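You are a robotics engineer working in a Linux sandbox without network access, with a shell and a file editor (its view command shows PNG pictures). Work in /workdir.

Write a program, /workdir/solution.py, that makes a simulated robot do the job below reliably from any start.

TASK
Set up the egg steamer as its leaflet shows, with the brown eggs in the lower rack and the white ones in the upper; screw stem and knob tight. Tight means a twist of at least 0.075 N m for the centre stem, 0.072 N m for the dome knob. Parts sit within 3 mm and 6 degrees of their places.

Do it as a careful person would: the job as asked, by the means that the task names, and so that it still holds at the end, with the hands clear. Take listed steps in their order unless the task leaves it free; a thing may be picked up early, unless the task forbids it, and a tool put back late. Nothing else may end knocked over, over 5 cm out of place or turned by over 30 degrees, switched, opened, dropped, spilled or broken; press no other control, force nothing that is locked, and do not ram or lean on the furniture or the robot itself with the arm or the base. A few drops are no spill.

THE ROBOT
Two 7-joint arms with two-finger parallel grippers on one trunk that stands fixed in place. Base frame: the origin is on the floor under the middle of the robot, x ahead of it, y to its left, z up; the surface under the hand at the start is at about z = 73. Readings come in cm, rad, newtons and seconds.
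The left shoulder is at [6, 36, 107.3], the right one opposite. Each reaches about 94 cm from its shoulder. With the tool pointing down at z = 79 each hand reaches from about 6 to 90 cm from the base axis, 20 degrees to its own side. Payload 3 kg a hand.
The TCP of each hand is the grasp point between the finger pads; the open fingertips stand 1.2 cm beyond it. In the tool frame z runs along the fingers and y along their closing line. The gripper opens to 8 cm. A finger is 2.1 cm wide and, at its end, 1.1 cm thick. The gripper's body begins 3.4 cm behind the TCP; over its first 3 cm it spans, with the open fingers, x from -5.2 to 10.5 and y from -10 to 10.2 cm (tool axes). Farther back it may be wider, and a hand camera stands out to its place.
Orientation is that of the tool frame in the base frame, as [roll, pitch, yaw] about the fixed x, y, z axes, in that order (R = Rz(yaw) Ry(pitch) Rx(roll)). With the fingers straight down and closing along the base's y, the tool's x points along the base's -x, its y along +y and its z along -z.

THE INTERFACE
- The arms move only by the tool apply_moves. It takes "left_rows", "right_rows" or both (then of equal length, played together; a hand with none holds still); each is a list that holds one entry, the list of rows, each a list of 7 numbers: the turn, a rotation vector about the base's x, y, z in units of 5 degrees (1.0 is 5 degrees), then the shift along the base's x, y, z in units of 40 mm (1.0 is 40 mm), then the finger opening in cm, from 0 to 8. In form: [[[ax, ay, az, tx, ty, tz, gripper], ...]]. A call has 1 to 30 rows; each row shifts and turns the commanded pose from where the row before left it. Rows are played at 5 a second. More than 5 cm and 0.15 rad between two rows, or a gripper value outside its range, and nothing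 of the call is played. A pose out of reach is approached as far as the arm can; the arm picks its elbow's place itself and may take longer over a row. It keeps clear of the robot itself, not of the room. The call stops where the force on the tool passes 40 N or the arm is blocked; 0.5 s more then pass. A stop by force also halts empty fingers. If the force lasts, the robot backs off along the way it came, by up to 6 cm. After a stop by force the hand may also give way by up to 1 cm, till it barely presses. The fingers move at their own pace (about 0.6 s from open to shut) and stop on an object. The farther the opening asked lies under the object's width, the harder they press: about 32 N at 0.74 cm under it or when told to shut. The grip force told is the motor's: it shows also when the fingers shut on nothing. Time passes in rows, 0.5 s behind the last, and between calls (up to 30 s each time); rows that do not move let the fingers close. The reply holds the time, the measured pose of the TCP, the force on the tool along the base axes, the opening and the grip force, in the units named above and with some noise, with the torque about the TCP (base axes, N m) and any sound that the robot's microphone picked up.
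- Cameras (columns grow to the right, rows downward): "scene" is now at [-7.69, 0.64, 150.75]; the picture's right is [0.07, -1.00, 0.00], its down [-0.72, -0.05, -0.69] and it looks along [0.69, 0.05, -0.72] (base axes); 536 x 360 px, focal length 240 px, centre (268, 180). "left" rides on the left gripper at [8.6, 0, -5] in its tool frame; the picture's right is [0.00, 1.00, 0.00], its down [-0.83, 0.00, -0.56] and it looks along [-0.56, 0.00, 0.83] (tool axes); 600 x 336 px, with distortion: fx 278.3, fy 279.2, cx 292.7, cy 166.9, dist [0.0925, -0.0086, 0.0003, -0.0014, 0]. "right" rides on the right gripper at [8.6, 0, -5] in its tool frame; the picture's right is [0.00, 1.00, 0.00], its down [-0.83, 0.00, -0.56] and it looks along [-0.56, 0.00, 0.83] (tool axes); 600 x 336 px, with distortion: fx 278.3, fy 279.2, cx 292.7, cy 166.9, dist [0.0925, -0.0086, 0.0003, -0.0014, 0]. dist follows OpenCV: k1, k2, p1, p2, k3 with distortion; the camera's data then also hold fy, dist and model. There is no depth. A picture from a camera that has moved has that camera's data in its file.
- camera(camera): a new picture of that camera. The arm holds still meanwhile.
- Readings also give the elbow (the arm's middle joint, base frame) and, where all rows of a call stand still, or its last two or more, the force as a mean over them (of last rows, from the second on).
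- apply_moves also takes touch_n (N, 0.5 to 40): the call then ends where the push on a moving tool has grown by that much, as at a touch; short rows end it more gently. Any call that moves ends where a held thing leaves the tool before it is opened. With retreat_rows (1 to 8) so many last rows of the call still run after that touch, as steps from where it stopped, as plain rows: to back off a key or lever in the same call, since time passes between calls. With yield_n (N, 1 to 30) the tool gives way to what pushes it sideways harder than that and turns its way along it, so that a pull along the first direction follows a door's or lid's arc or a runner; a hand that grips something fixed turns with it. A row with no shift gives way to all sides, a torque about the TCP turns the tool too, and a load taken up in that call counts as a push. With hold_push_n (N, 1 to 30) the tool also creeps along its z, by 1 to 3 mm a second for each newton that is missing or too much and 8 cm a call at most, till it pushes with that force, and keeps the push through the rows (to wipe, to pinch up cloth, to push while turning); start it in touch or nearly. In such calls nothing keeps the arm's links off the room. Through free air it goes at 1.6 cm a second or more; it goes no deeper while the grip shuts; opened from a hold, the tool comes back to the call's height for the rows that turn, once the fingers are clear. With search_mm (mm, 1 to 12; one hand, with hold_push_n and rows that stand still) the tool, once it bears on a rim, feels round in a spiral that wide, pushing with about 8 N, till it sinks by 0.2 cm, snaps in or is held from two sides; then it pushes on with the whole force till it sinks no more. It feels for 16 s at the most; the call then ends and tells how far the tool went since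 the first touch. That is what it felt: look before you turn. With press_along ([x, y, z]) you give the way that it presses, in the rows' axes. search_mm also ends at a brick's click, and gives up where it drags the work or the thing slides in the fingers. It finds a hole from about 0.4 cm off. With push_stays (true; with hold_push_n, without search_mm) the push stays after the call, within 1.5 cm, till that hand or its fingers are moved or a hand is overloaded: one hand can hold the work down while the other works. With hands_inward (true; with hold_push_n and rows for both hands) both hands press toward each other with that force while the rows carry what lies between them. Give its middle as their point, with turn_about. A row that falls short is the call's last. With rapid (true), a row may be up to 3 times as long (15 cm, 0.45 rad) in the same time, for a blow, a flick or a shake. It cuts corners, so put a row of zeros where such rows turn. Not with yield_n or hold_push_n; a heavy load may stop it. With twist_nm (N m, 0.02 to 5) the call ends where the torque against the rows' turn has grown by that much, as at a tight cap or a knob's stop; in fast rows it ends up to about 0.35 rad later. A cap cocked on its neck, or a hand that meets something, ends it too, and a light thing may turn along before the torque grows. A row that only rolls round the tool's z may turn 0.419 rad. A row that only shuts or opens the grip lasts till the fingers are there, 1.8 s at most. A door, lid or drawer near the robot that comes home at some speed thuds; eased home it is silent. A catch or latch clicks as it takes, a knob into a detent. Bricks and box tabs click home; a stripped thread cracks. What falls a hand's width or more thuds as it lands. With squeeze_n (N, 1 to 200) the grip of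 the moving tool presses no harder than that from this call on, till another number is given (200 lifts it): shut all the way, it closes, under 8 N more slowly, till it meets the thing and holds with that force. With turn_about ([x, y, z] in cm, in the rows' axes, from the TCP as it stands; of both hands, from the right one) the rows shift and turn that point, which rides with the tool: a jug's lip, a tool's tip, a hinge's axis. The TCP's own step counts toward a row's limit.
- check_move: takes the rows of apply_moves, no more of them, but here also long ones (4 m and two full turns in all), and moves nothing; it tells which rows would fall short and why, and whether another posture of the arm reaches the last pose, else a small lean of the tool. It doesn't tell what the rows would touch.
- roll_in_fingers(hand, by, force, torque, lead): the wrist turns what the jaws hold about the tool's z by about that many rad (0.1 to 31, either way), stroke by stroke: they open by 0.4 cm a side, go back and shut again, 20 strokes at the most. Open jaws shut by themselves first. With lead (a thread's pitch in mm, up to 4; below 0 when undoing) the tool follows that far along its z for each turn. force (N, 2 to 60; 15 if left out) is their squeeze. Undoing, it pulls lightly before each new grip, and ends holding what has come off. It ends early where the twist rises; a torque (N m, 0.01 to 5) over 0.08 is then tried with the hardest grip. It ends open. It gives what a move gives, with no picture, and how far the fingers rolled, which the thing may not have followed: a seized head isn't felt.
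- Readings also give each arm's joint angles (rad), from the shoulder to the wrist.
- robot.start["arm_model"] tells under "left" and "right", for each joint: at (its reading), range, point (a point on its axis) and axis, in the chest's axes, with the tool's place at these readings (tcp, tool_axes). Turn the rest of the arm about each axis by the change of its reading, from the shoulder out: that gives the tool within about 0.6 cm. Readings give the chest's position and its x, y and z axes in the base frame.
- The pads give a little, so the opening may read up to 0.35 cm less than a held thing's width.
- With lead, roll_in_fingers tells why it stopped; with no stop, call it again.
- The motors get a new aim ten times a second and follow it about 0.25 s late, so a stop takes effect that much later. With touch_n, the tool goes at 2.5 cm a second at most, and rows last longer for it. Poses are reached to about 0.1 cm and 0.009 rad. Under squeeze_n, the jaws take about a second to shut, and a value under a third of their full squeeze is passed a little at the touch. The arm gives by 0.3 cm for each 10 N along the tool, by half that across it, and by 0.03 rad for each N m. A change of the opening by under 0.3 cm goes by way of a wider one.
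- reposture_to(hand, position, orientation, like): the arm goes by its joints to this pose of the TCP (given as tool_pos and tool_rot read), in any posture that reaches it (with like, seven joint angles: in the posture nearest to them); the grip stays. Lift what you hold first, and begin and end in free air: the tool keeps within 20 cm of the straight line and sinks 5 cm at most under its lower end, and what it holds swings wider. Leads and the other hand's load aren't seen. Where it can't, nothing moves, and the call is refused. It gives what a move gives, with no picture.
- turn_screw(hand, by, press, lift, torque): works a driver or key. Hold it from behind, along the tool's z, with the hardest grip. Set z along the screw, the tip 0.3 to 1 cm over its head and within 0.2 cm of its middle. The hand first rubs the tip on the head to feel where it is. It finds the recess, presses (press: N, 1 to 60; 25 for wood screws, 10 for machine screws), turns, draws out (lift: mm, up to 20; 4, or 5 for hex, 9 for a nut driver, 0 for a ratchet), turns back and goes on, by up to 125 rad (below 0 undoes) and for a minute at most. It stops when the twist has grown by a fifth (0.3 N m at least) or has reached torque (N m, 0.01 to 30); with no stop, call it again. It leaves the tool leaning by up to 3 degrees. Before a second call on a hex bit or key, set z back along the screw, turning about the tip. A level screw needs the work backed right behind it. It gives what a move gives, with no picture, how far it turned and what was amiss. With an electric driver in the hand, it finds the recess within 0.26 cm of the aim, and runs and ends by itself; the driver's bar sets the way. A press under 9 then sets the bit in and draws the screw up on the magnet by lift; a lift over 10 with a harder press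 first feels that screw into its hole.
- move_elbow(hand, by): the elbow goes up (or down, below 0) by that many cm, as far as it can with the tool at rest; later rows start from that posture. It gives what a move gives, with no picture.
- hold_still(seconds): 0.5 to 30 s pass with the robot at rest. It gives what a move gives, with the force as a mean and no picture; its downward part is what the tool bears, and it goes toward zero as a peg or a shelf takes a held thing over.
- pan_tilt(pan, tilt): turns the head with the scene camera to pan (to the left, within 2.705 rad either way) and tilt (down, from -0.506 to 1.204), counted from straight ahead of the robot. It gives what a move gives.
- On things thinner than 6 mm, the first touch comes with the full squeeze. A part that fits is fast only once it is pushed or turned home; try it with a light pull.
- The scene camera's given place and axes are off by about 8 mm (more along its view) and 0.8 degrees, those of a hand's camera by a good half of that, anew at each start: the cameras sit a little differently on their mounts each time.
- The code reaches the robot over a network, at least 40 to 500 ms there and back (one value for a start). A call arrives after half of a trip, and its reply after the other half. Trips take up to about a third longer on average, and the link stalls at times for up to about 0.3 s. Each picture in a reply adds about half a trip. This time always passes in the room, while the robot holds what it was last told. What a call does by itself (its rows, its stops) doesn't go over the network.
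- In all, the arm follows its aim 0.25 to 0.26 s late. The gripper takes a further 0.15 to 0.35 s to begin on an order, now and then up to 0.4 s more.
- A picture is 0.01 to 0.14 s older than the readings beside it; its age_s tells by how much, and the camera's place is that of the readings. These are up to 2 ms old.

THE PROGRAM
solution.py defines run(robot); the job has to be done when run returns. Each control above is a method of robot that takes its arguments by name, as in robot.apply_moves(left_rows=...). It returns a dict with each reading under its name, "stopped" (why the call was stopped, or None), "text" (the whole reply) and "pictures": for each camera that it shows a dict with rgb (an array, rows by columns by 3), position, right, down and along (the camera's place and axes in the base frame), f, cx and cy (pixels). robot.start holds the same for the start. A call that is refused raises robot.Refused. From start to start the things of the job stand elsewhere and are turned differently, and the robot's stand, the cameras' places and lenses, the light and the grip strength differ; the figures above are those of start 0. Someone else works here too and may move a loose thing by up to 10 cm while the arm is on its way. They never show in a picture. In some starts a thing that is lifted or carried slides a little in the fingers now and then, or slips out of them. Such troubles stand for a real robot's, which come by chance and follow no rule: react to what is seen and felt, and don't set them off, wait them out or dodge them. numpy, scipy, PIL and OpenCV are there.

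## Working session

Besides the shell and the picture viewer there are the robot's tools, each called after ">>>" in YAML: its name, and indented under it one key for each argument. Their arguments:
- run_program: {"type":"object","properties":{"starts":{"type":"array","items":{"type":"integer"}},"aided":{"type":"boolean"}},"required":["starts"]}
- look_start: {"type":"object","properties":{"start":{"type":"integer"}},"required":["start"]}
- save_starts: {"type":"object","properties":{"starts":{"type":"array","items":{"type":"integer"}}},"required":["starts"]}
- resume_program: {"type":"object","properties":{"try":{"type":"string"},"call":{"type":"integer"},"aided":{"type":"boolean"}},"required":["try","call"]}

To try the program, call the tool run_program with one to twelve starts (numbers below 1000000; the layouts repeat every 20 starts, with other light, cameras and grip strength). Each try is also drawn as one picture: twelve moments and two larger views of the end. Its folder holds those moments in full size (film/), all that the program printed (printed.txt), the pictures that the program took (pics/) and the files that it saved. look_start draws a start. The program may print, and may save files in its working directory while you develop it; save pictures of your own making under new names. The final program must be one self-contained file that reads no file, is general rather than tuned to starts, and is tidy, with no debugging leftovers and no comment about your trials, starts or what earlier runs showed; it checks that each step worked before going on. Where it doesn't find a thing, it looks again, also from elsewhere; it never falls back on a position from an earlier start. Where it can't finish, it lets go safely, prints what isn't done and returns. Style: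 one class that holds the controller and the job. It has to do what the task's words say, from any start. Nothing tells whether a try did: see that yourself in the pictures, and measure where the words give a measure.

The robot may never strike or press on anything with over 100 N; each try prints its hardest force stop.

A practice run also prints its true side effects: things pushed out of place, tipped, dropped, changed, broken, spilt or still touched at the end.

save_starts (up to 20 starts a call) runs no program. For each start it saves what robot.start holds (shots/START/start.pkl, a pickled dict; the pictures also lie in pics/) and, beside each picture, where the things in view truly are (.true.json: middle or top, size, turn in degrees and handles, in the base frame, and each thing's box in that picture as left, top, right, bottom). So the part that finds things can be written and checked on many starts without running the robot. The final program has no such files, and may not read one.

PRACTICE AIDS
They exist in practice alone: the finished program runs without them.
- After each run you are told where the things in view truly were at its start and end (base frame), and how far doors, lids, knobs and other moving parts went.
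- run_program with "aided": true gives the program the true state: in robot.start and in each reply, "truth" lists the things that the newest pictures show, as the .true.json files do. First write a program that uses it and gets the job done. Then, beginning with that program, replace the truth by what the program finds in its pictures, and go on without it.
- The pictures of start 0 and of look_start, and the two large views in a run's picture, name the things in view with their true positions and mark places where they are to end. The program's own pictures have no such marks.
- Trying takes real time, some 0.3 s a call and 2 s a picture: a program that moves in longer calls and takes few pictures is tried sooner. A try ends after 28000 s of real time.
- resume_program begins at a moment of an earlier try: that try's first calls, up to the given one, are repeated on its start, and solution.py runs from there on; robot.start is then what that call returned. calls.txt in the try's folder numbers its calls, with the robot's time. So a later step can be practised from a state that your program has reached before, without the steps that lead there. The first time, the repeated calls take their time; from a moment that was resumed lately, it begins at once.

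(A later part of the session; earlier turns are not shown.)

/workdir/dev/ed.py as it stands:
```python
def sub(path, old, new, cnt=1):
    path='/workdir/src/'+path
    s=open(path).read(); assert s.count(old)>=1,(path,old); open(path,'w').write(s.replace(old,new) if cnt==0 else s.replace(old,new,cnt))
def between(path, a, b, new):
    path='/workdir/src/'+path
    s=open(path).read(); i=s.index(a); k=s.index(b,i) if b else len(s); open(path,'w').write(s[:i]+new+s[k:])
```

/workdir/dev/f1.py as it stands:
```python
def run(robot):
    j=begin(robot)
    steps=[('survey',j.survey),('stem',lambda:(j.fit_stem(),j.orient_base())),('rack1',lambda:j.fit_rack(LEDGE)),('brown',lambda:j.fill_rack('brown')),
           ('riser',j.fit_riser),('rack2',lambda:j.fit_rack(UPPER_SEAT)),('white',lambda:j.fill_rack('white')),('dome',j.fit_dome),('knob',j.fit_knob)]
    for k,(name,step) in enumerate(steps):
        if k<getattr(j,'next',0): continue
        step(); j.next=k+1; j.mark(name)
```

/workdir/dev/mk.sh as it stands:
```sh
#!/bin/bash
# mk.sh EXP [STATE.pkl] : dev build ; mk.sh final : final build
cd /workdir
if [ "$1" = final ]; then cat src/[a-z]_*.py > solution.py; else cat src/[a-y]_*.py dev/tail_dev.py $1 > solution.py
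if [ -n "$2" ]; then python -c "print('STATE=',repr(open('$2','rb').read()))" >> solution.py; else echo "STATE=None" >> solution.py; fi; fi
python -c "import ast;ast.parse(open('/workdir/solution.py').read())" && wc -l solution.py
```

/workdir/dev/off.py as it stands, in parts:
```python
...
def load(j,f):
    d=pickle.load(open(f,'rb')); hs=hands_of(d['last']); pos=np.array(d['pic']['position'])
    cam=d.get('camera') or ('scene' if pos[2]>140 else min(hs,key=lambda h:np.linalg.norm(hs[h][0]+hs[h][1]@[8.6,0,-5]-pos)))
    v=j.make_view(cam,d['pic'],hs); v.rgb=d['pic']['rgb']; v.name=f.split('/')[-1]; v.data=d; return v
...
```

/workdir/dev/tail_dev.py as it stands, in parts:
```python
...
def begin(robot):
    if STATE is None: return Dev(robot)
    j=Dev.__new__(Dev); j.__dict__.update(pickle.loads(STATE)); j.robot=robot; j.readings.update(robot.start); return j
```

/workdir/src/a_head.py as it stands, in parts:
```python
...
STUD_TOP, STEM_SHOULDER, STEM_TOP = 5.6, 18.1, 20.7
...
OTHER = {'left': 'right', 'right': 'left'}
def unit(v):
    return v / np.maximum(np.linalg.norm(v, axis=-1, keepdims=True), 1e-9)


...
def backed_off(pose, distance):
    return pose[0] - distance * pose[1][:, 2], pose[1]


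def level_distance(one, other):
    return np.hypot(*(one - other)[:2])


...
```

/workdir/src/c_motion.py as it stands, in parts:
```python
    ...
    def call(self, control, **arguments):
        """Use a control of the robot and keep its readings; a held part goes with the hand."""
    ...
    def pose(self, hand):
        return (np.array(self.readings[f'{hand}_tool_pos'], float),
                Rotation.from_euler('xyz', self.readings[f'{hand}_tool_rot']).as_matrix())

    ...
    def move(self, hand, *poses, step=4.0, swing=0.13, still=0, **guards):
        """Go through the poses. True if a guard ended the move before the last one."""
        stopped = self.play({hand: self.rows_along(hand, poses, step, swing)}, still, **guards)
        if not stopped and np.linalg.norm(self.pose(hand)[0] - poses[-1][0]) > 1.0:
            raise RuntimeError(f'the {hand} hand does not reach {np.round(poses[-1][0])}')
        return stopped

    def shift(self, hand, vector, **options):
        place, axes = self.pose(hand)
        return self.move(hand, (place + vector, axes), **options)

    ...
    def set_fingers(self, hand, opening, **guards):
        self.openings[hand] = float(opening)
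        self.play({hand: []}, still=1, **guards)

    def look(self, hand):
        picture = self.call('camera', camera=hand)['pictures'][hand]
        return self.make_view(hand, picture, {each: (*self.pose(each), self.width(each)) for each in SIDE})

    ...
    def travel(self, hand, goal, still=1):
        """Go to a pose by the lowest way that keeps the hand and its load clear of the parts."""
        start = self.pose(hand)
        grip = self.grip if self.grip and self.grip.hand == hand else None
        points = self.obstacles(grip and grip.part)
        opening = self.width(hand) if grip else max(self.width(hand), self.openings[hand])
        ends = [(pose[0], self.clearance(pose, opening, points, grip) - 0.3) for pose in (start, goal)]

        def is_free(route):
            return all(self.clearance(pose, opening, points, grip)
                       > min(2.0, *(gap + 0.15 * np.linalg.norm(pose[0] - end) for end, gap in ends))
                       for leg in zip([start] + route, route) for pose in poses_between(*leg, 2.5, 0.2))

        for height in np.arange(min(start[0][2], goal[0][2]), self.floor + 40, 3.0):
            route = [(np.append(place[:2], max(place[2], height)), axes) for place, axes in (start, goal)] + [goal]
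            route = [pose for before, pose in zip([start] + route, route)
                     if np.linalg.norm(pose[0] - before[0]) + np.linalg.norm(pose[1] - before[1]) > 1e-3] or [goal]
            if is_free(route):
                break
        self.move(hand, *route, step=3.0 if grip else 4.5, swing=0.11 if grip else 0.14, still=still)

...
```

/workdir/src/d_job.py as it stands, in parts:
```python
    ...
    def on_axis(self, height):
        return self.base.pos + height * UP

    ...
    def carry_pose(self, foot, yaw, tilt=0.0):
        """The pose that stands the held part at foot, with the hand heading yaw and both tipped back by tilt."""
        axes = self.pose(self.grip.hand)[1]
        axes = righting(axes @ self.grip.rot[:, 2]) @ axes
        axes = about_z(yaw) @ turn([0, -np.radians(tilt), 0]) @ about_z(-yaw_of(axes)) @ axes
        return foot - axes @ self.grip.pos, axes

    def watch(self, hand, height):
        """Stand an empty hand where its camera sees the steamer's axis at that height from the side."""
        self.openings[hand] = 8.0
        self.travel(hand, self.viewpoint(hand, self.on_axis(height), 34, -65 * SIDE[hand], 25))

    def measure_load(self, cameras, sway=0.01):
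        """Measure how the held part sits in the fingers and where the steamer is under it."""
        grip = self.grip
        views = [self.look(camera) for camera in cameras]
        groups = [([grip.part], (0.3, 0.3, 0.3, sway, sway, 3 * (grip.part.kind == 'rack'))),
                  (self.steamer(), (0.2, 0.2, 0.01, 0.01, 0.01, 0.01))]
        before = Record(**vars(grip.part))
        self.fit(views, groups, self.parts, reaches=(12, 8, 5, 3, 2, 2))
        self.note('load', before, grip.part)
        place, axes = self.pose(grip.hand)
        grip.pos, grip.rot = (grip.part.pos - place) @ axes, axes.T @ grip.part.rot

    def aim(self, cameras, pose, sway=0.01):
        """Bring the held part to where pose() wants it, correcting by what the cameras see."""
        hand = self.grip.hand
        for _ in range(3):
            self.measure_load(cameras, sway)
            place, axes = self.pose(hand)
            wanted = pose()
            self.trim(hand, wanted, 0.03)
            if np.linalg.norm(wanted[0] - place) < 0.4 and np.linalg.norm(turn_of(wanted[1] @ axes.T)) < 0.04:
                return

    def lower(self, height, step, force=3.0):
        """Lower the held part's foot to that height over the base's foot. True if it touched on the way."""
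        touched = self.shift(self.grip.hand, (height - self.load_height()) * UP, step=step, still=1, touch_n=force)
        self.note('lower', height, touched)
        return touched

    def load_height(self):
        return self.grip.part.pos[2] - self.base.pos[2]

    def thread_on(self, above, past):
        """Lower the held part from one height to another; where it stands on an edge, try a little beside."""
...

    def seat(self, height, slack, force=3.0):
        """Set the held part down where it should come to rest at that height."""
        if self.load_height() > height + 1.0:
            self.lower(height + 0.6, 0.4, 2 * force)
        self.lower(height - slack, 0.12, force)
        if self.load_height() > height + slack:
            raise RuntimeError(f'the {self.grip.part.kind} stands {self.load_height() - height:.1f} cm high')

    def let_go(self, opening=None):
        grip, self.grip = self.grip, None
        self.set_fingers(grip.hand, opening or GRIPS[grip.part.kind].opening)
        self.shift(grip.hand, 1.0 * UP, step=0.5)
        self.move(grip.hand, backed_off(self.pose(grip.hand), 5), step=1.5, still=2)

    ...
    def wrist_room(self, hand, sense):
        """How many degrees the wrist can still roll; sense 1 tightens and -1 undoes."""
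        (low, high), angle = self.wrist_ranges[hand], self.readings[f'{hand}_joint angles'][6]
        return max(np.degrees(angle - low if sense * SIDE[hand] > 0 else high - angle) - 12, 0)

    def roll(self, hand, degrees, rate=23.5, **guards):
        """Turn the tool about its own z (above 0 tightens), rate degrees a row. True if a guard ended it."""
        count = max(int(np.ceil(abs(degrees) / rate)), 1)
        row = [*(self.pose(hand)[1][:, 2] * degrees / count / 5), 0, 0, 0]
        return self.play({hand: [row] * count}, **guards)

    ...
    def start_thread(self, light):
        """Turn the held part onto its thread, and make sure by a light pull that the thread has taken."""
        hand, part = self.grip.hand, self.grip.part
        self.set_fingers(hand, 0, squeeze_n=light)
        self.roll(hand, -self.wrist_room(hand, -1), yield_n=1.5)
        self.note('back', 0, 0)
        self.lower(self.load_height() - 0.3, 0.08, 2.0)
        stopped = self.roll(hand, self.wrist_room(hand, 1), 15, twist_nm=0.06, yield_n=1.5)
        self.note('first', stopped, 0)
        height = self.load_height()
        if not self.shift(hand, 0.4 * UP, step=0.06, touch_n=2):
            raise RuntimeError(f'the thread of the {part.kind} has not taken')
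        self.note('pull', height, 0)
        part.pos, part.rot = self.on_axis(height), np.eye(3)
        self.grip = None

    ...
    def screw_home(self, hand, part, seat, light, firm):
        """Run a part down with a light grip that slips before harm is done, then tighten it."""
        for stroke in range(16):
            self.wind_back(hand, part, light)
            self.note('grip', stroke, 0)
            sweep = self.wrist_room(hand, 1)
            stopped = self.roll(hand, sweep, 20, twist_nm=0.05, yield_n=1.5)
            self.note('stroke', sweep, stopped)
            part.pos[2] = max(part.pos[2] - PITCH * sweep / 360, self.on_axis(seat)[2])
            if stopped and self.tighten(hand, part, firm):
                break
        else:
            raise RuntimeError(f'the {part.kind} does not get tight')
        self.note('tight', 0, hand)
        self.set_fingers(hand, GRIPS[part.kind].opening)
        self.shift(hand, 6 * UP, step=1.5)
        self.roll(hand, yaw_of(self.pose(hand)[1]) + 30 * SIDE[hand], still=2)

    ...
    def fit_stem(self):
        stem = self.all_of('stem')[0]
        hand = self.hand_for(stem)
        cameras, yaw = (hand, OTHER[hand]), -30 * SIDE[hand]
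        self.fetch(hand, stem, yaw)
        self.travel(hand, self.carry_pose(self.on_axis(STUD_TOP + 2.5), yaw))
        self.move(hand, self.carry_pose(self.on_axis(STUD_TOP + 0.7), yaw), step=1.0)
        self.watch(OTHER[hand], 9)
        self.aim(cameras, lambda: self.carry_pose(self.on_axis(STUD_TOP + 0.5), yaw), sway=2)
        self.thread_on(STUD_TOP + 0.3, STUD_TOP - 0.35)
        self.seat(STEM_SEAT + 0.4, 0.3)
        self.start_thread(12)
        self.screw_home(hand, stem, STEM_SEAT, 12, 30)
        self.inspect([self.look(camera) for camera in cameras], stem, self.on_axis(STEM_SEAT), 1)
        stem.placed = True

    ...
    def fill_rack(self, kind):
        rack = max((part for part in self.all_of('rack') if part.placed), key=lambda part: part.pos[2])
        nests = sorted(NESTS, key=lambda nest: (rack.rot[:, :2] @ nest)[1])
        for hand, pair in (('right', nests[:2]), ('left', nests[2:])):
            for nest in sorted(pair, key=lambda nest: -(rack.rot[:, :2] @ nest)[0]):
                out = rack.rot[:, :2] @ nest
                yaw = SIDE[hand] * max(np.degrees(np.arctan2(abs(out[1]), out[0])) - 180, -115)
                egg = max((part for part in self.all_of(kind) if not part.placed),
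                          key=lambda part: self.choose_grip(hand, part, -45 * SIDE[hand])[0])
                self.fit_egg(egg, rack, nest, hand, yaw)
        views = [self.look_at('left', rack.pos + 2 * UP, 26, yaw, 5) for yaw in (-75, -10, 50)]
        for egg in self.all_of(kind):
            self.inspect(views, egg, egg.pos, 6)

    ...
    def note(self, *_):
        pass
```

```bash
cd /workdir && python - <<'E'
import pickle
d=pickle.load(open('runs/024_start5/v020.pkl','rb'))
print({k:(v if k!='text' else v[:600]) for k,v in d['last'].items()})
E
sed -n 1,60p runs/024_start0/printed.txt | cut -c1-220 | tail -32
```

```text
{'stopped': None, 'text': 'taken', 'clock': 205.6, 'left_tool_pos': [61.19, 21.81, 108.72], 'left_tool_rot': [3.14, 0.433, 2.004], 'left_force': [-0.9, -0.4, 1.0], 'left_moment': [-0.03, 0.02, 0.02], 'left_width': 7.95, 'left_finger_force': 0.1, 'left_joint angles': [0.344, -0.058, -0.166, 2.175, 0.475, 0.82, -1.253], 'left_elbow': [12.59, 35.1, 139.31], 'right_tool_pos': [68.94, 4.49, 102.47], 'right_tool_rot': [3.138, 0.944, -2.391], 'right_force': [0.1, 0.4, -0.1], 'right_moment': [-0.01, -0.02, 0.01], 'right_width': 2.28, 'right_finger_force': 21.0, 'right_joint angles': [0.253, 0.529, 0.513, 1.733, 1.443, -0.106, -1.674], 'right_elbow': [26.36, -26.63, 131.1], 'chest position': [0.0, -0.01, 107.3], 'chest axes': [[1.0, -0.0001, 0.0], [0.0001, 1.0, 0.0], [0.0, 0.0, 1.0]], 'head pan, tilt': [-0.009, 0.801], 'left_mean force': [-0.12, -0.01, 0.14], 'right_mean force': [-0.13, -0.04, 0.21], "left joints allow a turn about the tool's z of": [2.269, -3.316], "right joints allow a turn about the tool's z of": [3.84, -4.712], 'taken': '', 'stopped in row 6 (left hand)': "the force on the tool changed by as much as was asked; the commanded pose now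 lies on the row's line, as far along as the tool got", 'stopped in row 3 (left hand)': "the force on the tool changed by as much as was asked; the commanded pose now lies on the row's line, as far along as the tool got", 'stopped in row 5 (left hand)': "the force on the tool changed by as much as was asked; the commanded pose now lies on the row's line, as far along as the tool got", 'stopped in row 11 (left hand)': 'the torque grew by the amount asked; the commanded pose is now the measured one', 'stopped in row 14 (left hand)': 'the torque grew by the amount asked; the commanded pose is now the measured one'}
[89 v15 t179] twist -0.018 0  p [69.0, 4.48, 92.05] yaw 50 F [-3.4, 2.0, -0.2] Mz -0.04 w 1.25 32.2
[90 v15 t182] slow 0.0 True  p [68.99, 4.5, 92.05] yaw 46 F [-0.5, -0.3, 0.4] Mz -0.03 w 1.24 32.1
[90 v15 t182] tight 0.0 left  p [68.99, 4.5, 92.05] yaw 46 F [-0.5, -0.3, 0.4] Mz -0.03 w 1.24 32.1
[95 v17 t187] inspect stem d [0.03, -0.04, -0.06] tilt 0.1 yaw -0 sh 0.84/204 err[-0.0, -0.1, 0.0] T(tilt 0 yaw 0 foot 78.8) | base [68.94, 4.41, 74.3] err[-0.1, -0.1, 0.2] T(tilt 0 yaw -1 foot 74.2)
[97 v18 t190] yaw -1.0 0  p [56.06, 6.79, 95.23] yaw -10 F [-0.7, -0.4, -0.5] Mz -0.01 w 7.97 0.0
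=== stem done at call 97 t 189.9 cpu 39 q [0.5, 0.2, 0.1, 2.3, -0.2, 0.5, 0.5] [0.1, 0.1, 0.3, 2.2, 0.5, 0.6, -1.2]
[100 v19 t196] there rack d [0.1, 0.13, -0.1] tilt 0.1 yaw 0 sh 0.49/674 err[0.2, 0.1, 0.0] T(tilt 0 yaw 0 foot 74.2) | base err[0.1, -0.1, 0.1] T(tilt 0 yaw 0 foot 74.2) 
[105 v19 t206] took 0.0 rack  p [55.41, -28.78, 80.36] yaw 45 F [0.5, -0.8, -0.3] Mz 0.02 w 2.26 23.6
[110 v21 t216] load rack d [0.01, -0.11, -0.13] tilt 0.3 yaw -1 sh 0.62/1093 err[0.1, -0.1, -0.0] T(tilt 0 yaw -1 foot 96.3) | base [68.88, 4.42, 74.3] 0.83
[114 v23 t220] load rack d [0.03, 0.01, -0.03] tilt 0.3 yaw -1 sh 0.63/1096 err[0.0, -0.1, -0.0] T(tilt 0 yaw -1 foot 95.6) | base [68.88, 4.42, 74.3] 0.85
[118 v23 t228] lower 20.0 False h 19.95 p [68.52, 4.17, 100.45] yaw 44 F [0.1, -0.1, -0.3] Mz -0.02 w 2.26 23.8
[119 v23 t230] lower 18.3 False h 18.38 p [68.61, 4.12, 98.88] yaw 44 F [0.1, 0.3, 0.1] Mz -0.01 w 2.26 24.0
[120 v23 t233] lower 16.8 False h 16.71 p [68.55, 4.14, 97.21] yaw 44 F [0.9, -0.8, -1.4] Mz 0.0 w 2.26 23.4
[121 v23 t240] lower 5.6 False h 5.58 p [68.55, 4.07, 86.08] yaw 44 F [2.4, 0.4, -0.8] Mz -0.01 w 2.26 23.7
[122 v23 t241] lower 4.7 True h 5.51 p [68.58, 4.11, 86.01] yaw 44 F [0.9, 0.2, 0.7] Mz 0.0 w 2.26 23.6
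Traceback (most recent call last):
  File "solution.py", line 1198, in run
    step(); j.next=k+1; j.mark(name)
    ~~~~^^
  File "solution.py", line 1194, in <lambda>
    steps=[('survey',j.survey),('stem',lambda:(j.fit_stem(),j.orient_base())),('rack1',lambda:j.fit_rack(LEDGE)),('brown',lambda:j.fill_rack('brown')),
                                                                                              ~~~~~~~~~~^^^^^^^
  File "solution.py", line 1044, in fit_rack
    self.seat(height, 0.3)
    ~~~~~~~~~^^^^^^^^^^^^^
  File "solution.py", line 922, in seat
    raise RuntimeError(f'the {self.grip.part.kind} stands {self.load_height() - height:.1f} cm high')
RuntimeError: the rack stands 0.5 cm high
```

```bash
cd /workdir && python - <<'E'
import sys; sys.path.insert(0,'dev')
from ed import *
# 1 left nests first
sub('d_job.py',"for hand, pair in (('right', nests[:2]), ('left', nests[2:])):","for hand, pair in (('left', nests[2:]), ('right', nests[:2])):")
# 2 seat + ease
between('d_job.py',"    def seat(self","    def let_go(",'''    def ease(self, hand):
        """Give way sideways till what the hand holds no longer presses against its guide."""
        for _ in range(4):
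            push = np.multiply(self.call('hold_still', seconds=1.0)[f'{hand}_mean force'], (1, 1, 0))
            self.note('ease', push, 0)
            if np.linalg.norm(push) < 1.2:
                return
            self.shift(hand, unit(push) * np.clip(0.03 * np.linalg.norm(push), 0.06, 0.2))

    def seat(self, height, slack, force=3.0):
        """Set the held part down where it should come to rest at that height."""
        if self.load_height() > height + 1.0:
            self.lower(height + 0.6, 0.4, 2 * force)
        for _ in range(4):
            self.lower(height - slack, 0.12, force)
            if self.load_height() < height + slack:
                return
            self.ease(self.grip.hand)
        raise RuntimeError(f'the {self.grip.part.kind} stands {self.load_height() - height:.1f} cm high')

''')
# 3 no yield
sub('d_job.py',"self.roll(hand, -self.wrist_room(hand, -1), yield_n=1.5)","self.ease(hand)\n        self.roll(hand, -self.wrist_room(hand, -1))")
sub('d_job.py',"twist_nm=0.06, yield_n=1.5)","twist_nm=0.06)")
sub('d_job.py',"twist_nm=0.05, yield_n=1.5)","twist_nm=0.05)")
# 4 stem height
sub('d_job.py','def measure_load(self, cameras, sway=0.01):','def measure_load(self, cameras, sway=0.01, sink=0.3):')
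sub('d_job.py','groups = [([grip.part], (0.3, 0.3, 0.3, sway, sway,','groups = [([grip.part], (0.3, 0.3, sink, sway, sway,')
sub('d_job.py','def aim(self, cameras, pose, sway=0.01):','def aim(self, cameras, pose, sway=0.01, sink=0.3):')
sub('d_job.py','            self.measure_load(cameras, sway)\n','            self.measure_load(cameras, sway, sink)\n')
between('d_job.py',"        self.travel(hand, self.carry_pose(self.on_axis(STUD_TOP + 2.5), yaw))","        self.thread_on(STUD_TOP + 0.3",'''        self.travel(hand, self.carry_pose(self.on_axis(12), yaw))
        self.watch(OTHER[hand], 11)
        self.measure_load(cameras, sway=2)
        self.move(hand, self.carry_pose(self.on_axis(STUD_TOP + 0.7), yaw), step=1.5, still=2)
        self.aim(cameras, lambda: self.carry_pose(self.on_axis(STUD_TOP + 0.5), yaw), sway=1, sink=0.005)
''')
# 6 travel floor
sub('c_motion.py',"        for height in np.arange(min(start[0][2], goal[0][2]), self.floor + 40, 3.0):",
"""        lowest = min(start[0][2], goal[0][2])
        if level_distance(start[0], goal[0]) > 8:
            lowest = max(lowest, self.floor + 9.5 + (start[0][2] - grip.part.pos[2] if grip else 2))
        for height in np.arange(lowest, max(lowest + 1, self.floor + 44), 3.0):""")
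E
dev/mk.sh dev/f1.py
```

```text
1216 solution.py
```

>>> run_program:
  starts: [0,5]
  aided: true

```text
start 0: the program crashed; ended at 404 s after 219 calls; force stops 0; side effects: none; picture: runs/025_start0/film.png
truly, at the start (base frame, cm): steamer base middle [69.0, 4.5, 77.0], turned -90.0 degrees; egg rack middle [72.4, -28.3, 77.4], turned -90.0 degrees; brown egg middle [53.5, -8.9, 77.4], turned -90.0 degrees; brown egg middle [60.5, -8.9, 77.4], turned -90.0 degrees; brown egg middle [67.5, -8.9, 77.4], turned -90.0 degrees; brown egg middle [74.5, -8.9, 77.4], turned -90.0 degrees; egg rack middle [55.6, -28.3, 77.4], turned -90.0 degrees; white egg middle [53.5, -15.7, 77.4], turned -90.0 degrees; white egg middle [60.5, -15.7, 77.4], turned -90.0 degrees; white egg middle [67.5, -15.7, 77.4], turned -90.0 degrees; white egg middle [74.5, -15.7, 77.4], turned -90.0 degrees; riser ring middle [72.6, 36.0, 77.7], turned -90.0 degrees; steamer dome middle [55.4, 36.0, 78.3], turned -90.0 degrees; centre stem middle [70.0, 19.5, 82.5], turned -90.0 degrees; dome knob middle [59.0, 19.5, 75.2], turned -90.0 degrees; pulp egg holder middle [64.0, -12.3, 75.1], turned -90.0 degrees
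truly, at the end (base frame, cm): steamer base middle [69.0, 4.5, 77.0], turned -91.0 degrees; egg rack middle [72.4, -28.3, 77.4], turned -90.0 degrees; brown egg middle [72.2, 7.3, 80.9], turned -160.0 degrees; brown egg middle [66.2, 7.6, 80.9], turned -102.0 degrees; brown egg middle [71.9, 1.3, 80.9], turned -55.0 degrees; brown egg middle [65.9, 1.7, 80.9], turned -118.0 degrees; egg rack middle [69.0, 4.5, 82.4], turned -93.0 degrees; white egg middle [53.5, -15.7, 77.4], turned -90.0 degrees; white egg middle [60.5, -15.7, 77.4], turned -90.0 degrees; white egg middle [67.5, -15.7, 77.4], turned -90.0 degrees; white egg middle [74.5, -15.7, 77.4], turned -90.0 degrees; riser ring middle [72.6, 36.0, 77.7], turned -90.0 degrees; steamer dome middle [55.4, 36.0, 78.3], turned -90.0 degrees; centre stem middle [69.0, 4.5, 86.9], turned -90.0 degrees; dome knob middle [59.0, 19.5, 75.2], turned -90.0 degrees; slate grey board middle [64.0, 4.5, 73.6], turned -90.0 degrees
.77] yaw 115 F [0.6, 0.4, 1.1] Mz 0.03 w 4.12 8.2
[198 v37 t369] there brown d [-0.03, -0.15, -0.03] tilt 0.0 yaw 0 sh 0.98/92 err[0.0, -0.2, 0.1] T(tilt 0 yaw 0 foot 74.6) | base err[0.0, -0.0, 0.1] T(tilt 0 yaw 0 foot 74.6) 
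[201 v37 t376] took 0.0 brown  p [74.44, -9.14, 78.23] yaw 70 F [1.0, -0.1, 0.0] Mz 0.0 w 4.12 7.7
[205 v38 t383] load brown d [0.09, 0.02, -0.11] tilt 0.2 yaw -27 sh 0.68/72 err[0.1, -0.0, -0.0] T(tilt 0 yaw -27 foot 79.5) | base [69.06, 4.45, 74.26] 0.89
[209 v39 t387] load brown d [0.02, 0.0, 0.02] tilt 0.3 yaw -27 sh 0.67/69 err[0.1, 0.0, 0.1] T(tilt 0 yaw -27 foot 78.9) | base [69.08, 4.46, 74.26] 0.87
[213 v39 t394] lower 3.424 True h 4.14 p [65.75, 1.32, 82.0] yaw 43 F [0.9, 0.9, -0.8] Mz -0.04 w 4.12 8.1
   ! 219 apply_moves ['left hand out of reach, approached as far as the arm can: row 4 (row 4: the arm would meet the other arm; short by 0.8 cm and 0.105 rad)']
Traceback (most recent call last):
  File "solution.py", line 1215, in run
    step(); j.next=k+1; j.mark(name)
    ~~~~^^
  File "solution.py", line 1211, in <lambda>
    steps=[('survey',j.survey),('stem',lambda:(j.fit_stem(),j.orient_base())),('rack1',lambda:j.fit_rack(LEDGE)),('brown',lambda:j.fill_rack('brown')),
                                                                                                                                 ~~~~~~~~~~~^^^^^^^^^
  File "solution.py", line 1089, in fill_rack
    views = [self.look_at('left', rack.pos + 2 * UP, 26, yaw, 5) for yaw in (-75, -10, 50)]
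             ~~~~~~~~~~~~^^^^^^^^^^^^^^^^^^^^^^^^^^^^^^^^^^^^^^^
  File "solution.py", line 725, in look_at
    self.travel(hand, self.viewpoint(hand, target, distance, yaw, lean), still=2)
    ~~~~~~~~~~~^^^^^^^^^^^^^^^^^^^^^^^^^^^^^^^^^^^^^^^^^^^^^^^^^^^^^^^^^^^^^^^^^^
  File "solution.py", line 710, in travel
    self.move(hand, *route, step=3.0 if grip else 4.5, swing=0.11 if grip else 0.14, still=still)
    ~~~~~~~~~^^^^^^^^^^^^^^^^^^^^^^^^^^^^^^^^^^^^^^^^^^^^^^^^^^^^^^^^^^^^^^^^^^^^^^^^^^^^^^^^^^^^
  File "solution.py", line 643, in move
    stopped = self.play({hand: self.rows_along(hand, poses, step, swing)}, still, **guards)
  File "solution.py", line 634, in play
    raise RuntimeError('a pose is out of reach')
RuntimeError: a pose is out of reach

start 5: the program crashed; ended at 289 s after 163 calls; force stops 0; side effects: steamer egg01 is still touched; picture: runs/025_start5/film.png
truly, at the start (base frame, cm): steamer base middle [69.0, 4.5, 77.0], turned -90.0 degrees; egg rack middle [72.4, -28.3, 77.4], turned -90.0 degrees; brown egg middle [53.5, -8.9, 77.4], turned -90.0 degrees; brown egg middle [60.5, -8.9, 77.4], turned -90.0 degrees; brown egg middle [67.5, -8.9, 77.4], turned -90.0 degrees; brown egg middle [74.5, -8.9, 77.4], turned -90.0 degrees; egg rack middle [55.6, -28.3, 77.4], turned -90.0 degrees; white egg middle [53.5, -15.7, 77.4], turned -90.0 degrees; white egg middle [60.5, -15.7, 77.4], turned -90.0 degrees; white egg middle [67.5, -15.7, 77.4], turned -90.0 degrees; white egg middle [74.5, -15.7, 77.4], turned -90.0 degrees; riser ring middle [72.6, 36.0, 77.7], turned -90.0 degrees; steamer dome middle [55.4, 36.0, 78.3], turned -90.0 degrees; centre stem middle [70.0, 19.5, 82.5], turned -90.0 degrees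; dome knob middle [59.0, 19.5, 75.2], turned -90.0 degrees; pulp egg holder middle [64.0, -12.3, 75.1], turned -90.0 degrees
truly, at the end (base frame, cm): steamer base middle [69.1, 4.6, 77.0], turned -91.0 degrees; egg rack middle [72.4, -28.3, 77.4], turned -90.0 degrees; brown egg middle [60.7, -9.2, 77.3], turned -87.0 degrees; brown egg middle [67.5, -8.9, 77.4], turned -90.0 degrees; brown egg middle [74.5, -8.9, 77.4], turned -90.0 degrees; egg rack middle [69.1, 4.6, 82.4], turned -91.0 degrees; white egg middle [53.5, -15.7, 77.4], turned -90.0 degrees; white egg middle [60.5, -15.7, 77.4], turned -90.0 degrees; white egg middle [67.5, -15.7, 77.4], turned -90.0 degrees; white egg middle [74.5, -15.7, 77.4], turned -90.0 degrees; steamer dome middle [55.4, 36.0, 78.3], turned -90.0 degrees; dome knob middle [59.0, 19.5, 75.2], turned -90.0 degrees; pulp egg holder middle [64.0, -12.3, 75.1], turned -90.0 degrees; slate grey board middle [64.0, 4.5, 73.6], turned -90.0 degrees; stem holder middle [70.0, 19.5, 75.6], turned -90.0 degrees; mill top nut middle [75.0, -51.3, 73.8], turned -90.0 degrees
aw 0 foot 74.6) 
[142 v28 t248] took 0.0 brown  p [53.41, -8.69, 78.1] yaw -45 F [0.0, -0.4, -0.1] Mz -0.01 w 4.07 8.6
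[146 v29 t257] load brown d [-0.01, -0.17, -0.03] tilt 0.3 yaw -71 sh 0.63/70 err[-0.0, -0.2, 0.0] T(tilt 0 yaw -70 foot 79.7) | base [69.07, 4.42, 74.22] 0.81
[150 v30 t261] load brown d [-0.04, -0.05, 0.01] tilt 0.3 yaw -70 sh 0.65/66 err[-0.0, -0.3, -0.0] T(tilt 0 yaw -70 foot 79.2) | base [69.05, 4.4, 74.21] 0.85
[154 v30 t268] lower 3.483 True h 3.96 p [72.28, 7.81, 81.67] yaw -115 F [-0.8, -1.0, 1.1] Mz 0.02 w 4.07 8.1
[159 v31 t280] there brown d [0.01, -0.06, 0.02] tilt 0.0 yaw -0 sh 0.96/99 err[0.0, 0.0, 0.0] T(tilt 0 yaw 0 foot 74.6) | base err[0.0, 0.1, 0.0] T(tilt 0 yaw 0 foot 74.6) 
[162 v31 t287] took 0.0 brown  p [60.34, -8.7, 78.16] yaw -45 F [-0.4, 0.2, -0.2] Mz -0.04 w 4.07 8.2
   ! 163 apply_moves ['stopped in row 3 (left hand): the held thing left the tool; the commanded pose is now the measured one']
Traceback (most recent call last):
  File "solution.py", line 1215, in run
    step(); j.next=k+1; j.mark(name)
    ~~~~^^
  File "solution.py", line 1211, in <lambda>
    steps=[('survey',j.survey),('stem',lambda:(j.fit_stem(),j.orient_base())),('rack1',lambda:j.fit_rack(LEDGE)),('brown',lambda:j.fill_rack('brown')),
                                                                                                                                 ~~~~~~~~~~~^^^^^^^^^
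  File "solution.py", line 1088, in fill_rack
    self.fit_egg(egg, rack, nest, hand, yaw)
    ~~~~~~~~~~~~^^^^^^^^^^^^^^^^^^^^^^^^^^^^
  File "solution.py", line 1071, in fit_egg
    self.fetch(hand, egg, -45 * SIDE[hand])
    ~~~~~~~~~~^^^^^^^^^^^^^^^^^^^^^^^^^^^^^
  File "solution.py", line 859, in fetch
    self.shift(hand, style.lift * UP, step=1.0)
    ~~~~~~~~~~^^^^^^^^^^^^^^^^^^^^^^^^^^^^^^^^^
  File "solution.py", line 650, in shift
    return self.move(hand, (place + vector, axes), **options)
           ~~~~~~~~~^^^^^^^^^^^^^^^^^^^^^^^^^^^^^^^^^^^^^^^^^
  File "solution.py", line 643, in move
    stopped = self.play({hand: self.rows_along(hand, poses, step, swing)}, still, **guards)
  File "solution.py", line 632, in play
    raise RuntimeError(f'the {self.grip.part.kind} has left the fingers')
RuntimeError: the brown has left the fingers
```

```bash
cd /workdir; cut -c1-200 runs/025_start5/printed.txt | head -62; tail -5 runs/025_start5/calls.txt | cut -c1-400
```

```text
=== survey done at call 18 t 14.9 cpu 22 q [0.4, 0.0, 0.1, 2.4, -0.1, 0.7, 1.0] [0.0, -0.1, 0.2, 2.5, 0.1, 0.7, -0.3]
[20 v13 t38] there stem d [0.05, -0.01, 0.07] tilt 0.0 yaw -0 sh 0.84/110 err[0.0, 0.0, 0.1] T(tilt 0 yaw 0 foot 74.5) | base err[-0.0, 0.0, 0.1] T(tilt 0 yaw 0 foot 74.5) 
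[25 v13 t47] took 0.0 stem  p [69.97, 19.59, 87.53] yaw -30 F [0.2, -0.2, 0.1] Mz 0.02 w 1.31 21.1
[30 v15 t53] load stem d [0.02, -0.04, -0.04] tilt 0.3 yaw -0 sh 0.88/161 err[0.1, 0.1, 0.0] T(tilt 0 yaw 0 foot 86.2) | base [69.04, 4.53, 74.22] 0.79
[33 v17 t55] load stem d [-0.04, -0.01, 0.0] tilt 0.4 yaw -0 sh 0.85/155 err[-0.0, 0.0, 0.0] T(tilt 0 yaw 0 foot 80.6) | base [69.05, 4.51, 74.23] 0.78
[37 v17 t62] lower 5.15 False h 5.16 p [68.99, 4.46, 92.45] yaw -30 F [0.7, -0.3, -1.0] Mz 0.0 w 1.31 20.6
[38 v17 t63] lower 4.7 True h 4.98 p [68.97, 4.56, 92.27] yaw -30 F [-2.4, 2.6, -0.2] Mz 0.0 w 1.31 20.5
[40 v17 t66] ease [-2.94, 2.71, 0.0] 0 h 4.99 p [69.0, 4.54, 92.28] yaw -30 F [-2.9, 3.5, 0.0] Mz -0.01 w 1.33 13.2
[42 v17 t68] ease [-0.44, 0.58, -0.0] 0 h 4.98 p [68.97, 4.56, 92.27] yaw -30 F [0.5, 0.3, 0.4] Mz 0.0 w 1.33 12.9
[43 v17 t70] back 0.0 0 h 4.98 p [68.98, 4.55, 92.27] yaw 77 F [2.4, 1.9, -0.3] Mz -0.03 w 1.32 11.9
[44 v17 t71] lower 4.684 True h 4.98 p [68.99, 4.56, 92.27] yaw 76 F [0.9, -0.9, 0.9] Mz 0.02 w 1.32 11.9
[45 v17 t76] first 0.0 0 h 4.93 p [69.0, 4.55, 92.22] yaw -220 F [-0.6, -0.3, -2.7] Mz -0.02 w 1.32 11.8
[46 v17 t77] pull 4.934 0 h 4.93 p [69.0, 4.55, 92.22] yaw -220 F [-0.1, -0.4, -1.8] Mz -0.01 w 1.32 11.7
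[52 v17 t86] grip 0.0 0  p [69.06, 4.53, 92.26] yaw 22 F [-0.8, 3.0, 0.0] Mz 0.01 w 1.31 12.7
[53 v17 t90] stroke 245.014 False  p [68.99, 4.55, 92.21] yaw -223 F [-2.6, 0.4, 0.0] Mz -0.02 w 1.31 12.4
[58 v17 t98] grip 1.0 0  p [69.07, 4.54, 92.23] yaw 18 F [-0.7, -0.1, -0.1] Mz 0.0 w 1.31 12.2
[59 v17 t101] stroke 240.774 False  p [69.07, 4.56, 92.22] yaw -224 F [-3.3, -0.2, -0.3] Mz -0.02 w 1.3 11.6
[64 v17 t109] grip 2.0 0  p [69.07, 4.53, 92.08] yaw 17 F [0.4, 0.9, -1.0] Mz 0.03 w 1.32 12.8
[65 v17 t113] stroke 240.373 False  p [68.98, 4.56, 92.04] yaw -223 F [-0.5, -0.5, -0.3] Mz 0.0 w 1.32 12.0
[71 v17 t123] grip 3.0 0  p [69.07, 4.53, 92.07] yaw 17 F [-0.8, 2.3, -0.2] Mz -0.02 w 1.33 12.4
[72 v17 t126] stroke 240.488 False  p [69.07, 4.49, 92.05] yaw -224 F [-1.6, 2.6, 0.5] Mz 0.01 w 1.33 12.7
[77 v17 t134] grip 4.0 0  p [69.02, 4.54, 92.01] yaw 17 F [-0.3, 1.9, 0.3] Mz 0.03 w 1.31 12.7
[78 v17 t137] stroke 240.602 True  p [69.09, 4.55, 91.94] yaw -151 F [0.3, 1.7, -0.8] Mz 0.03 w 1.31 12.5
[83 v17 t148] home 0.0 False  p [69.03, 4.59, 91.97] yaw -11 F [0.0, 0.1, -0.5] Mz 0.0 w 1.29 21.2
[93 v17 t160] twist -0.022 0  p [69.08, 4.54, 91.85] yaw 49 F [-0.8, 0.8, 0.2] Mz -0.03 w 1.29 20.6
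[94 v17 t164] slow 0.0 True  p [69.09, 4.57, 91.85] yaw 43 F [-0.2, -0.4, 0.4] Mz -0.02 w 1.29 20.9
[94 v17 t164] tight 0.0 left  p [69.09, 4.57, 91.85] yaw 43 F [-0.2, -0.4, 0.4] Mz -0.02 w 1.29 20.9
[99 v19 t168] inspect stem d [0.04, 0.08, -0.0] tilt 0.0 yaw -0 sh 0.81/216 err[-0.0, -0.0, -0.0] T(tilt 0 yaw -1 foot 78.8) | base [69.11, 4.56, 74.24] err[0.0, -0.0, 0.1] T(tilt 0 yaw -1 foot 74.2)
[101 v20 t171] yaw -1.0 0  p [56.06, 6.92, 95.03] yaw -10 F [0.1, -0.1, 0.0] Mz 0.02 w 8.02 0.0
=== stem done at call 101 t 170.7 cpu 23 q [0.5, 0.2, 0.1, 2.3, -0.2, 0.5, 0.5] [0.1, 0.1, 0.3, 2.2, 0.5, 0.6, -1.2]
[104 v21 t177] there rack d [0.05, 0.05, -0.05] tilt 0.1 yaw 0 sh 0.68/607 err[0.1, 0.1, -0.0] T(tilt 0 yaw 0 foot 74.2) | base err[0.1, 0.1, 0.0] T(tilt 0 yaw 0 foot 74.2) 
[107 v21 t183] took 0.0 rack  p [55.31, -28.55, 80.23] yaw 46 F [-0.2, -0.8, -0.3] Mz 0.04 w 2.28 20.9
[112 v23 t193] load rack d [-0.0, -0.01, -0.02] tilt 0.4 yaw -1 sh 0.63/1178 err[0.0, 0.0, 0.0] T(tilt 0 yaw -1 foot 96.4) | base [69.05, 4.56, 74.24] 0.91
[117 v25 t197] load rack d [-0.03, 0.0, 0.05] tilt 0.5 yaw -1 sh 0.63/1169 err[0.0, 0.0, 0.0] T(tilt 0 yaw -1 foot 95.5) | base [69.06, 4.56, 74.23] 0.89
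[121 v25 t205] lower 20.0 False h 19.88 p [68.67, 4.23, 100.1] yaw 45 F [0.0, -0.2, -0.6] Mz 0.01 w 2.28 20.8
[122 v25 t206] lower 18.3 False h 18.26 p [68.63, 4.25, 98.48] yaw 45 F [0.8, -0.5, 0.3] Mz -0.03 w 2.28 20.7
[123 v25 t210] lower 16.8 False h 16.78 p [68.67, 4.27, 97.0] yaw 45 F [0.6, 0.2, -0.5] Mz 0.02 w 2.28 20.9
[124 v25 t216] lower 5.6 False h 5.65 p [68.73, 4.26, 85.87] yaw 45 F [0.9, -0.1, -1.4] Mz 0.0 w 2.28 20.3
[125 v25 t218] lower 4.7 True h 5.36 p [68.69, 4.28, 85.58] yaw 45 F [2.4, 0.1, -1.3] Mz 0.0 w 2.28 21.3
[126 v25 t219] ease [2.78, 0.43, -0.0] 0 h 5.38 p [68.69, 4.28, 85.6] yaw 45 F [3.1, 1.2, -1.7] Mz 0.0 w 2.28 20.9
[128 v25 t222] ease [0.19, 0.26, -0.0] 0 h 5.36 p [68.7, 4.29, 85.58] yaw 45 F [0.1, -0.4, -1.4] Mz -0.01 w 2.28 20.6
[129 v25 t223] lower 4.7 True h 5.16 p [68.72, 4.24, 85.38] yaw 45 F [1.0, 1.0, -0.5] Mz 0.02 w 2.28 20.9
[134 v27 t228] inspect rack d [-0.03, -0.04, -0.02] tilt 0.6 yaw -1 sh 0.74/858 err[0.0, -0.0, 0.0] T(tilt 0 yaw -1 foot 79.2) | base [69.05, 4.55, 74.23] err[-0.0, -0.1, 0.1] T(tilt 0 yaw -1 foot 74.
=== rack1 done at call 134 t 227.5 cpu 25 q [0.3, -0.1, -0.2, 2.2, 0.5, 0.8, -1.3] [0.5, 0.6, 0.1, 1.8, 2.4, 0.2, -2.6]
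[137 v28 t239] there brown d [0.01, -0.0, 0.05] tilt 0.0 yaw -0 sh 0.93/99 err[0.0, 0.0, 0.1] T(tilt 0 yaw 0 foot 74.6) | base err[0.0, 0.0, 0.0] T(tilt 0 yaw 0 foot 74.6) 
[142 v28 t248] took 0.0 brown  p [53.41, -8.69, 78.1] yaw -45 F [0.0, -0.4, -0.1] Mz -0.01 w 4.07 8.6
[146 v29 t257] load brown d [-0.01, -0.17, -0.03] tilt 0.3 yaw -71 sh 0.63/70 err[-0.0, -0.2, 0.0] T(tilt 0 yaw -70 foot 79.7) | base [69.07, 4.42, 74.22] 0.81
[150 v30 t261] load brown d [-0.04, -0.05, 0.01] tilt 0.3 yaw -70 sh 0.65/66 err[-0.0, -0.3, -0.0] T(tilt 0 yaw -70 foot 79.2) | base [69.05, 4.4, 74.21] 0.85
[154 v30 t268] lower 3.483 True h 3.96 p [72.28, 7.81, 81.67] yaw -115 F [-0.8, -1.0, 1.1] Mz 0.02 w 4.07 8.1
[159 v31 t280] there brown d [0.01, -0.06, 0.02] tilt 0.0 yaw -0 sh 0.96/99 err[0.0, 0.0, 0.0] T(tilt 0 yaw 0 foot 74.6) | base err[0.0, 0.1, 0.0] T(tilt 0 yaw 0 foot 74.6) 
[162 v31 t287] took 0.0 brown  p [60.34, -8.7, 78.16] yaw -45 F [-0.4, 0.2, -0.2] Mz -0.04 w 4.07 8.2
   ! 163 apply_moves ['stopped in row 3 (left hand): the held thing left the tool; the commanded pose is now the measured one']
Traceback (most recent call last):
  File "solution.py", line 1215, in run
    step(); j.next=k+1; j.mark(name)
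    ~~~~^^
  File "solution.py", line 1211, in <lambda>
    steps=[('survey',j.survey),('stem',lambda:(j.fit_stem(),j.orient_base())),('rack1',lambda:j.fit_rack(LEDGE)),('brown',lambda:j.fill_rack('brown')),
159 280.7 s camera
160 284.2 s apply_moves
161 285.3 s apply_moves
162 286.8 s apply_moves
163 289.0 s apply_moves
```

View /workdir/runs/025_start5/film.png

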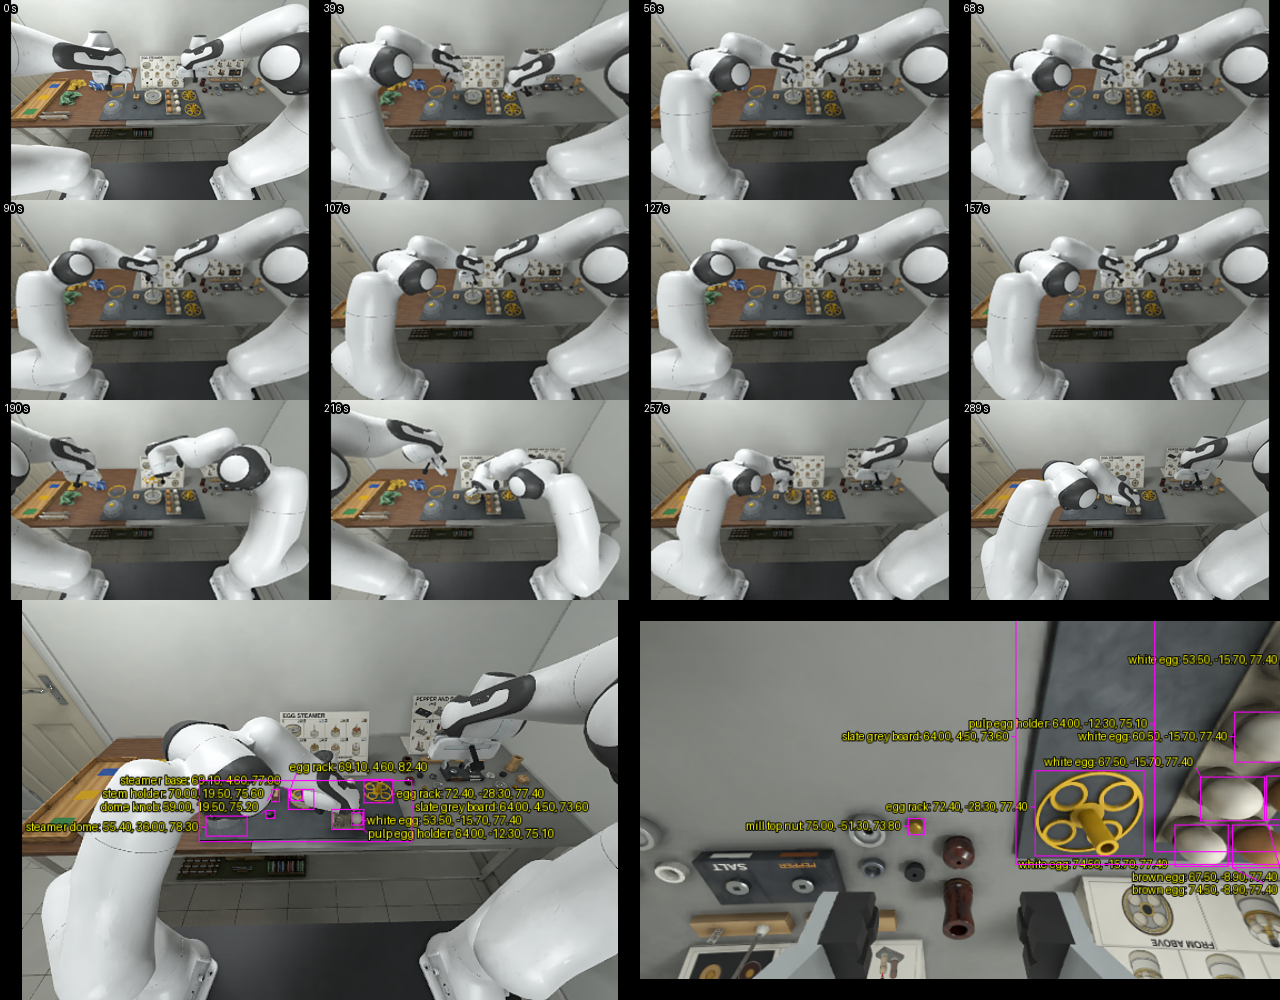

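```bash
cd /workdir && cat > dev/e40.py <<'E'
def run(robot):
    j=begin(robot)
    print({k:v for k,v in robot.start.items() if k.startswith('left')}, robot.start['text'][:300])
    r=robot.camera(camera='left')
    for t in r['truth']:
        if t['name']=='brown egg': print(t)
    j.grip=None
    j.set_fingers('left',5.5); j.move('left',backed_off(j.pose('left'),6),still=2)
    j.look('left')
    for t in j.truth:
        if t['name']=='brown egg': print(t)
E
dev/mk.sh dev/e40.py runs/025_start5/state_rack1.pkl
```

```text
1220 solution.py
```

>>> resume_program:
  try: "025_start5"
  call: 163
  aided: true

```text
start 5: the program ran to its end; ended at 289 s after 4 calls; force stops 0; side effects: none; picture: runs/026_start5/film.png
truly, at the start (base frame, cm): steamer base middle [69.0, 4.5, 77.0], turned -90.0 degrees; egg rack middle [72.4, -28.3, 77.4], turned -90.0 degrees; brown egg middle [53.5, -8.9, 77.4], turned -90.0 degrees; brown egg middle [60.5, -8.9, 77.4], turned -90.0 degrees; brown egg middle [67.5, -8.9, 77.4], turned -90.0 degrees; brown egg middle [74.5, -8.9, 77.4], turned -90.0 degrees; egg rack middle [55.6, -28.3, 77.4], turned -90.0 degrees; white egg middle [53.5, -15.7, 77.4], turned -90.0 degrees; white egg middle [60.5, -15.7, 77.4], turned -90.0 degrees; white egg middle [67.5, -15.7, 77.4], turned -90.0 degrees; white egg middle [74.5, -15.7, 77.4], turned -90.0 degrees; riser ring middle [72.6, 36.0, 77.7], turned -90.0 degrees; steamer dome middle [55.4, 36.0, 78.3], turned -90.0 degrees; centre stem middle [70.0, 19.5, 82.5], turned -90.0 degrees; dome knob middle [59.0, 19.5, 75.2], turned -90.0 degrees; pulp egg holder middle [64.0, -12.3, 75.1], turned -90.0 degrees
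truly, at the end (base frame, cm): steamer base middle [69.1, 4.6, 77.0], turned -90.0 degrees; egg rack middle [72.4, -28.3, 77.4], turned -90.0 degrees; brown egg middle [60.8, -9.1, 77.4], turned -92.0 degrees; brown egg middle [67.5, -8.9, 77.4], turned -90.0 degrees; brown egg middle [74.5, -8.9, 77.4], turned -90.0 degrees; egg rack middle [69.1, 4.6, 82.4], turned -91.0 degrees; white egg middle [53.5, -15.7, 77.4], turned -90.0 degrees; white egg middle [60.5, -15.7, 77.4], turned -90.0 degrees; white egg middle [67.5, -15.7, 77.4], turned -90.0 degrees; white egg middle [74.5, -15.7, 77.4], turned -90.0 degrees; steamer dome middle [55.4, 36.0, 78.3], turned -90.0 degrees; dome knob middle [59.0, 19.5, 75.2], turned -90.0 degrees; pulp egg holder middle [64.0, -12.3, 75.1], turned -90.0 degrees; slate grey board middle [64.0, 4.5, 73.6], turned -90.0 degrees; stem holder middle [70.0, 19.5, 75.6], turned -90.0 degrees; mill top nut middle [75.0, -51.3, 73.8], turned -90.0 degrees
{'left_tool_pos': [60.51, -8.75, 80.99], 'left_tool_rot': [3.13, 0.354, 2.325], 'left_force': [0.2, 0.5, 2.8], 'left_moment': [-0.04, 0.03, 0.02], 'left_width': 2.21, 'left_finger_force': 3.5, 'left_joint angles': [0.81, 0.744, -0.105, 1.817, 0.36, 0.243, -0.405], 'left_elbow': [25.59, 16.85, 125.04], "left joints allow a turn about the tool's z of": [4.189, -2.967]} clock: 286.0
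left_tool_pos: [60.51, -8.75, 80.99]
left_tool_rot: [3.13, 0.354, 2.325]
left_force: [0.2, 0.5, 2.8]
left_moment: [-0.04, 0.03, 0.02]
left_width: 2.21
left_finger_force: 3.5
left_joint angles: [0.81, 0.744, -0.105, 1.817, 0.36, 0.243, -0.405]
left_elbow: [25.59, 16.85, 125.04]
right_too
{'name': 'brown egg', 'centre': [72.1, 7.5, 80.9], 'size': [4.2, 4.2, 5.6], 'yaw': -160.0, 'tilt': 3, 'foot_top_z': [78.0, 83.9]}
{'name': 'brown egg', 'centre': [60.8, -9.0, 77.4], 'size': [4.2, 4.2, 5.6], 'yaw': -92.0, 'tilt': 10, 'foot_top_z': [74.1, 80.6]}
{'name': 'brown egg', 'centre': [67.5, -8.9, 77.4], 'size': [4.2, 4.2, 5.6], 'yaw': -90.0, 'tilt': 0, 'foot_top_z': [74.6, 80.2]}
{'name': 'brown egg', 'centre': [74.5, -8.9, 77.4], 'size': [4.2, 4.2, 5.6], 'yaw': -90.0, 'tilt': 0, 'foot_top_z': [74.6, 80.2]}
{'name': 'brown egg', 'centre': [72.1, 7.5, 80.9], 'size': [4.2, 4.2, 5.6], 'yaw': -160.0, 'tilt': 3, 'foot_top_z': [78.0, 83.9]}
{'name': 'brown egg', 'centre': [60.8, -9.1, 77.4], 'size': [4.2, 4.2, 5.6], 'yaw': -92.0, 'tilt': 11, 'foot_top_z': [74.1, 80.7]}
{'name': 'brown egg', 'centre': [67.5, -8.9, 77.4], 'size': [4.2, 4.2, 5.6], 'yaw': -90.0, 'tilt': 0, 'foot_top_z': [74.6, 80.2]}
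{'name': 'brown egg', 'centre': [74.5, -8.9, 77.4], 'size': [4.2, 4.2, 5.6], 'yaw': -90.0, 'tilt': 0, 'foot_top_z': [74.6, 80.2]}
```

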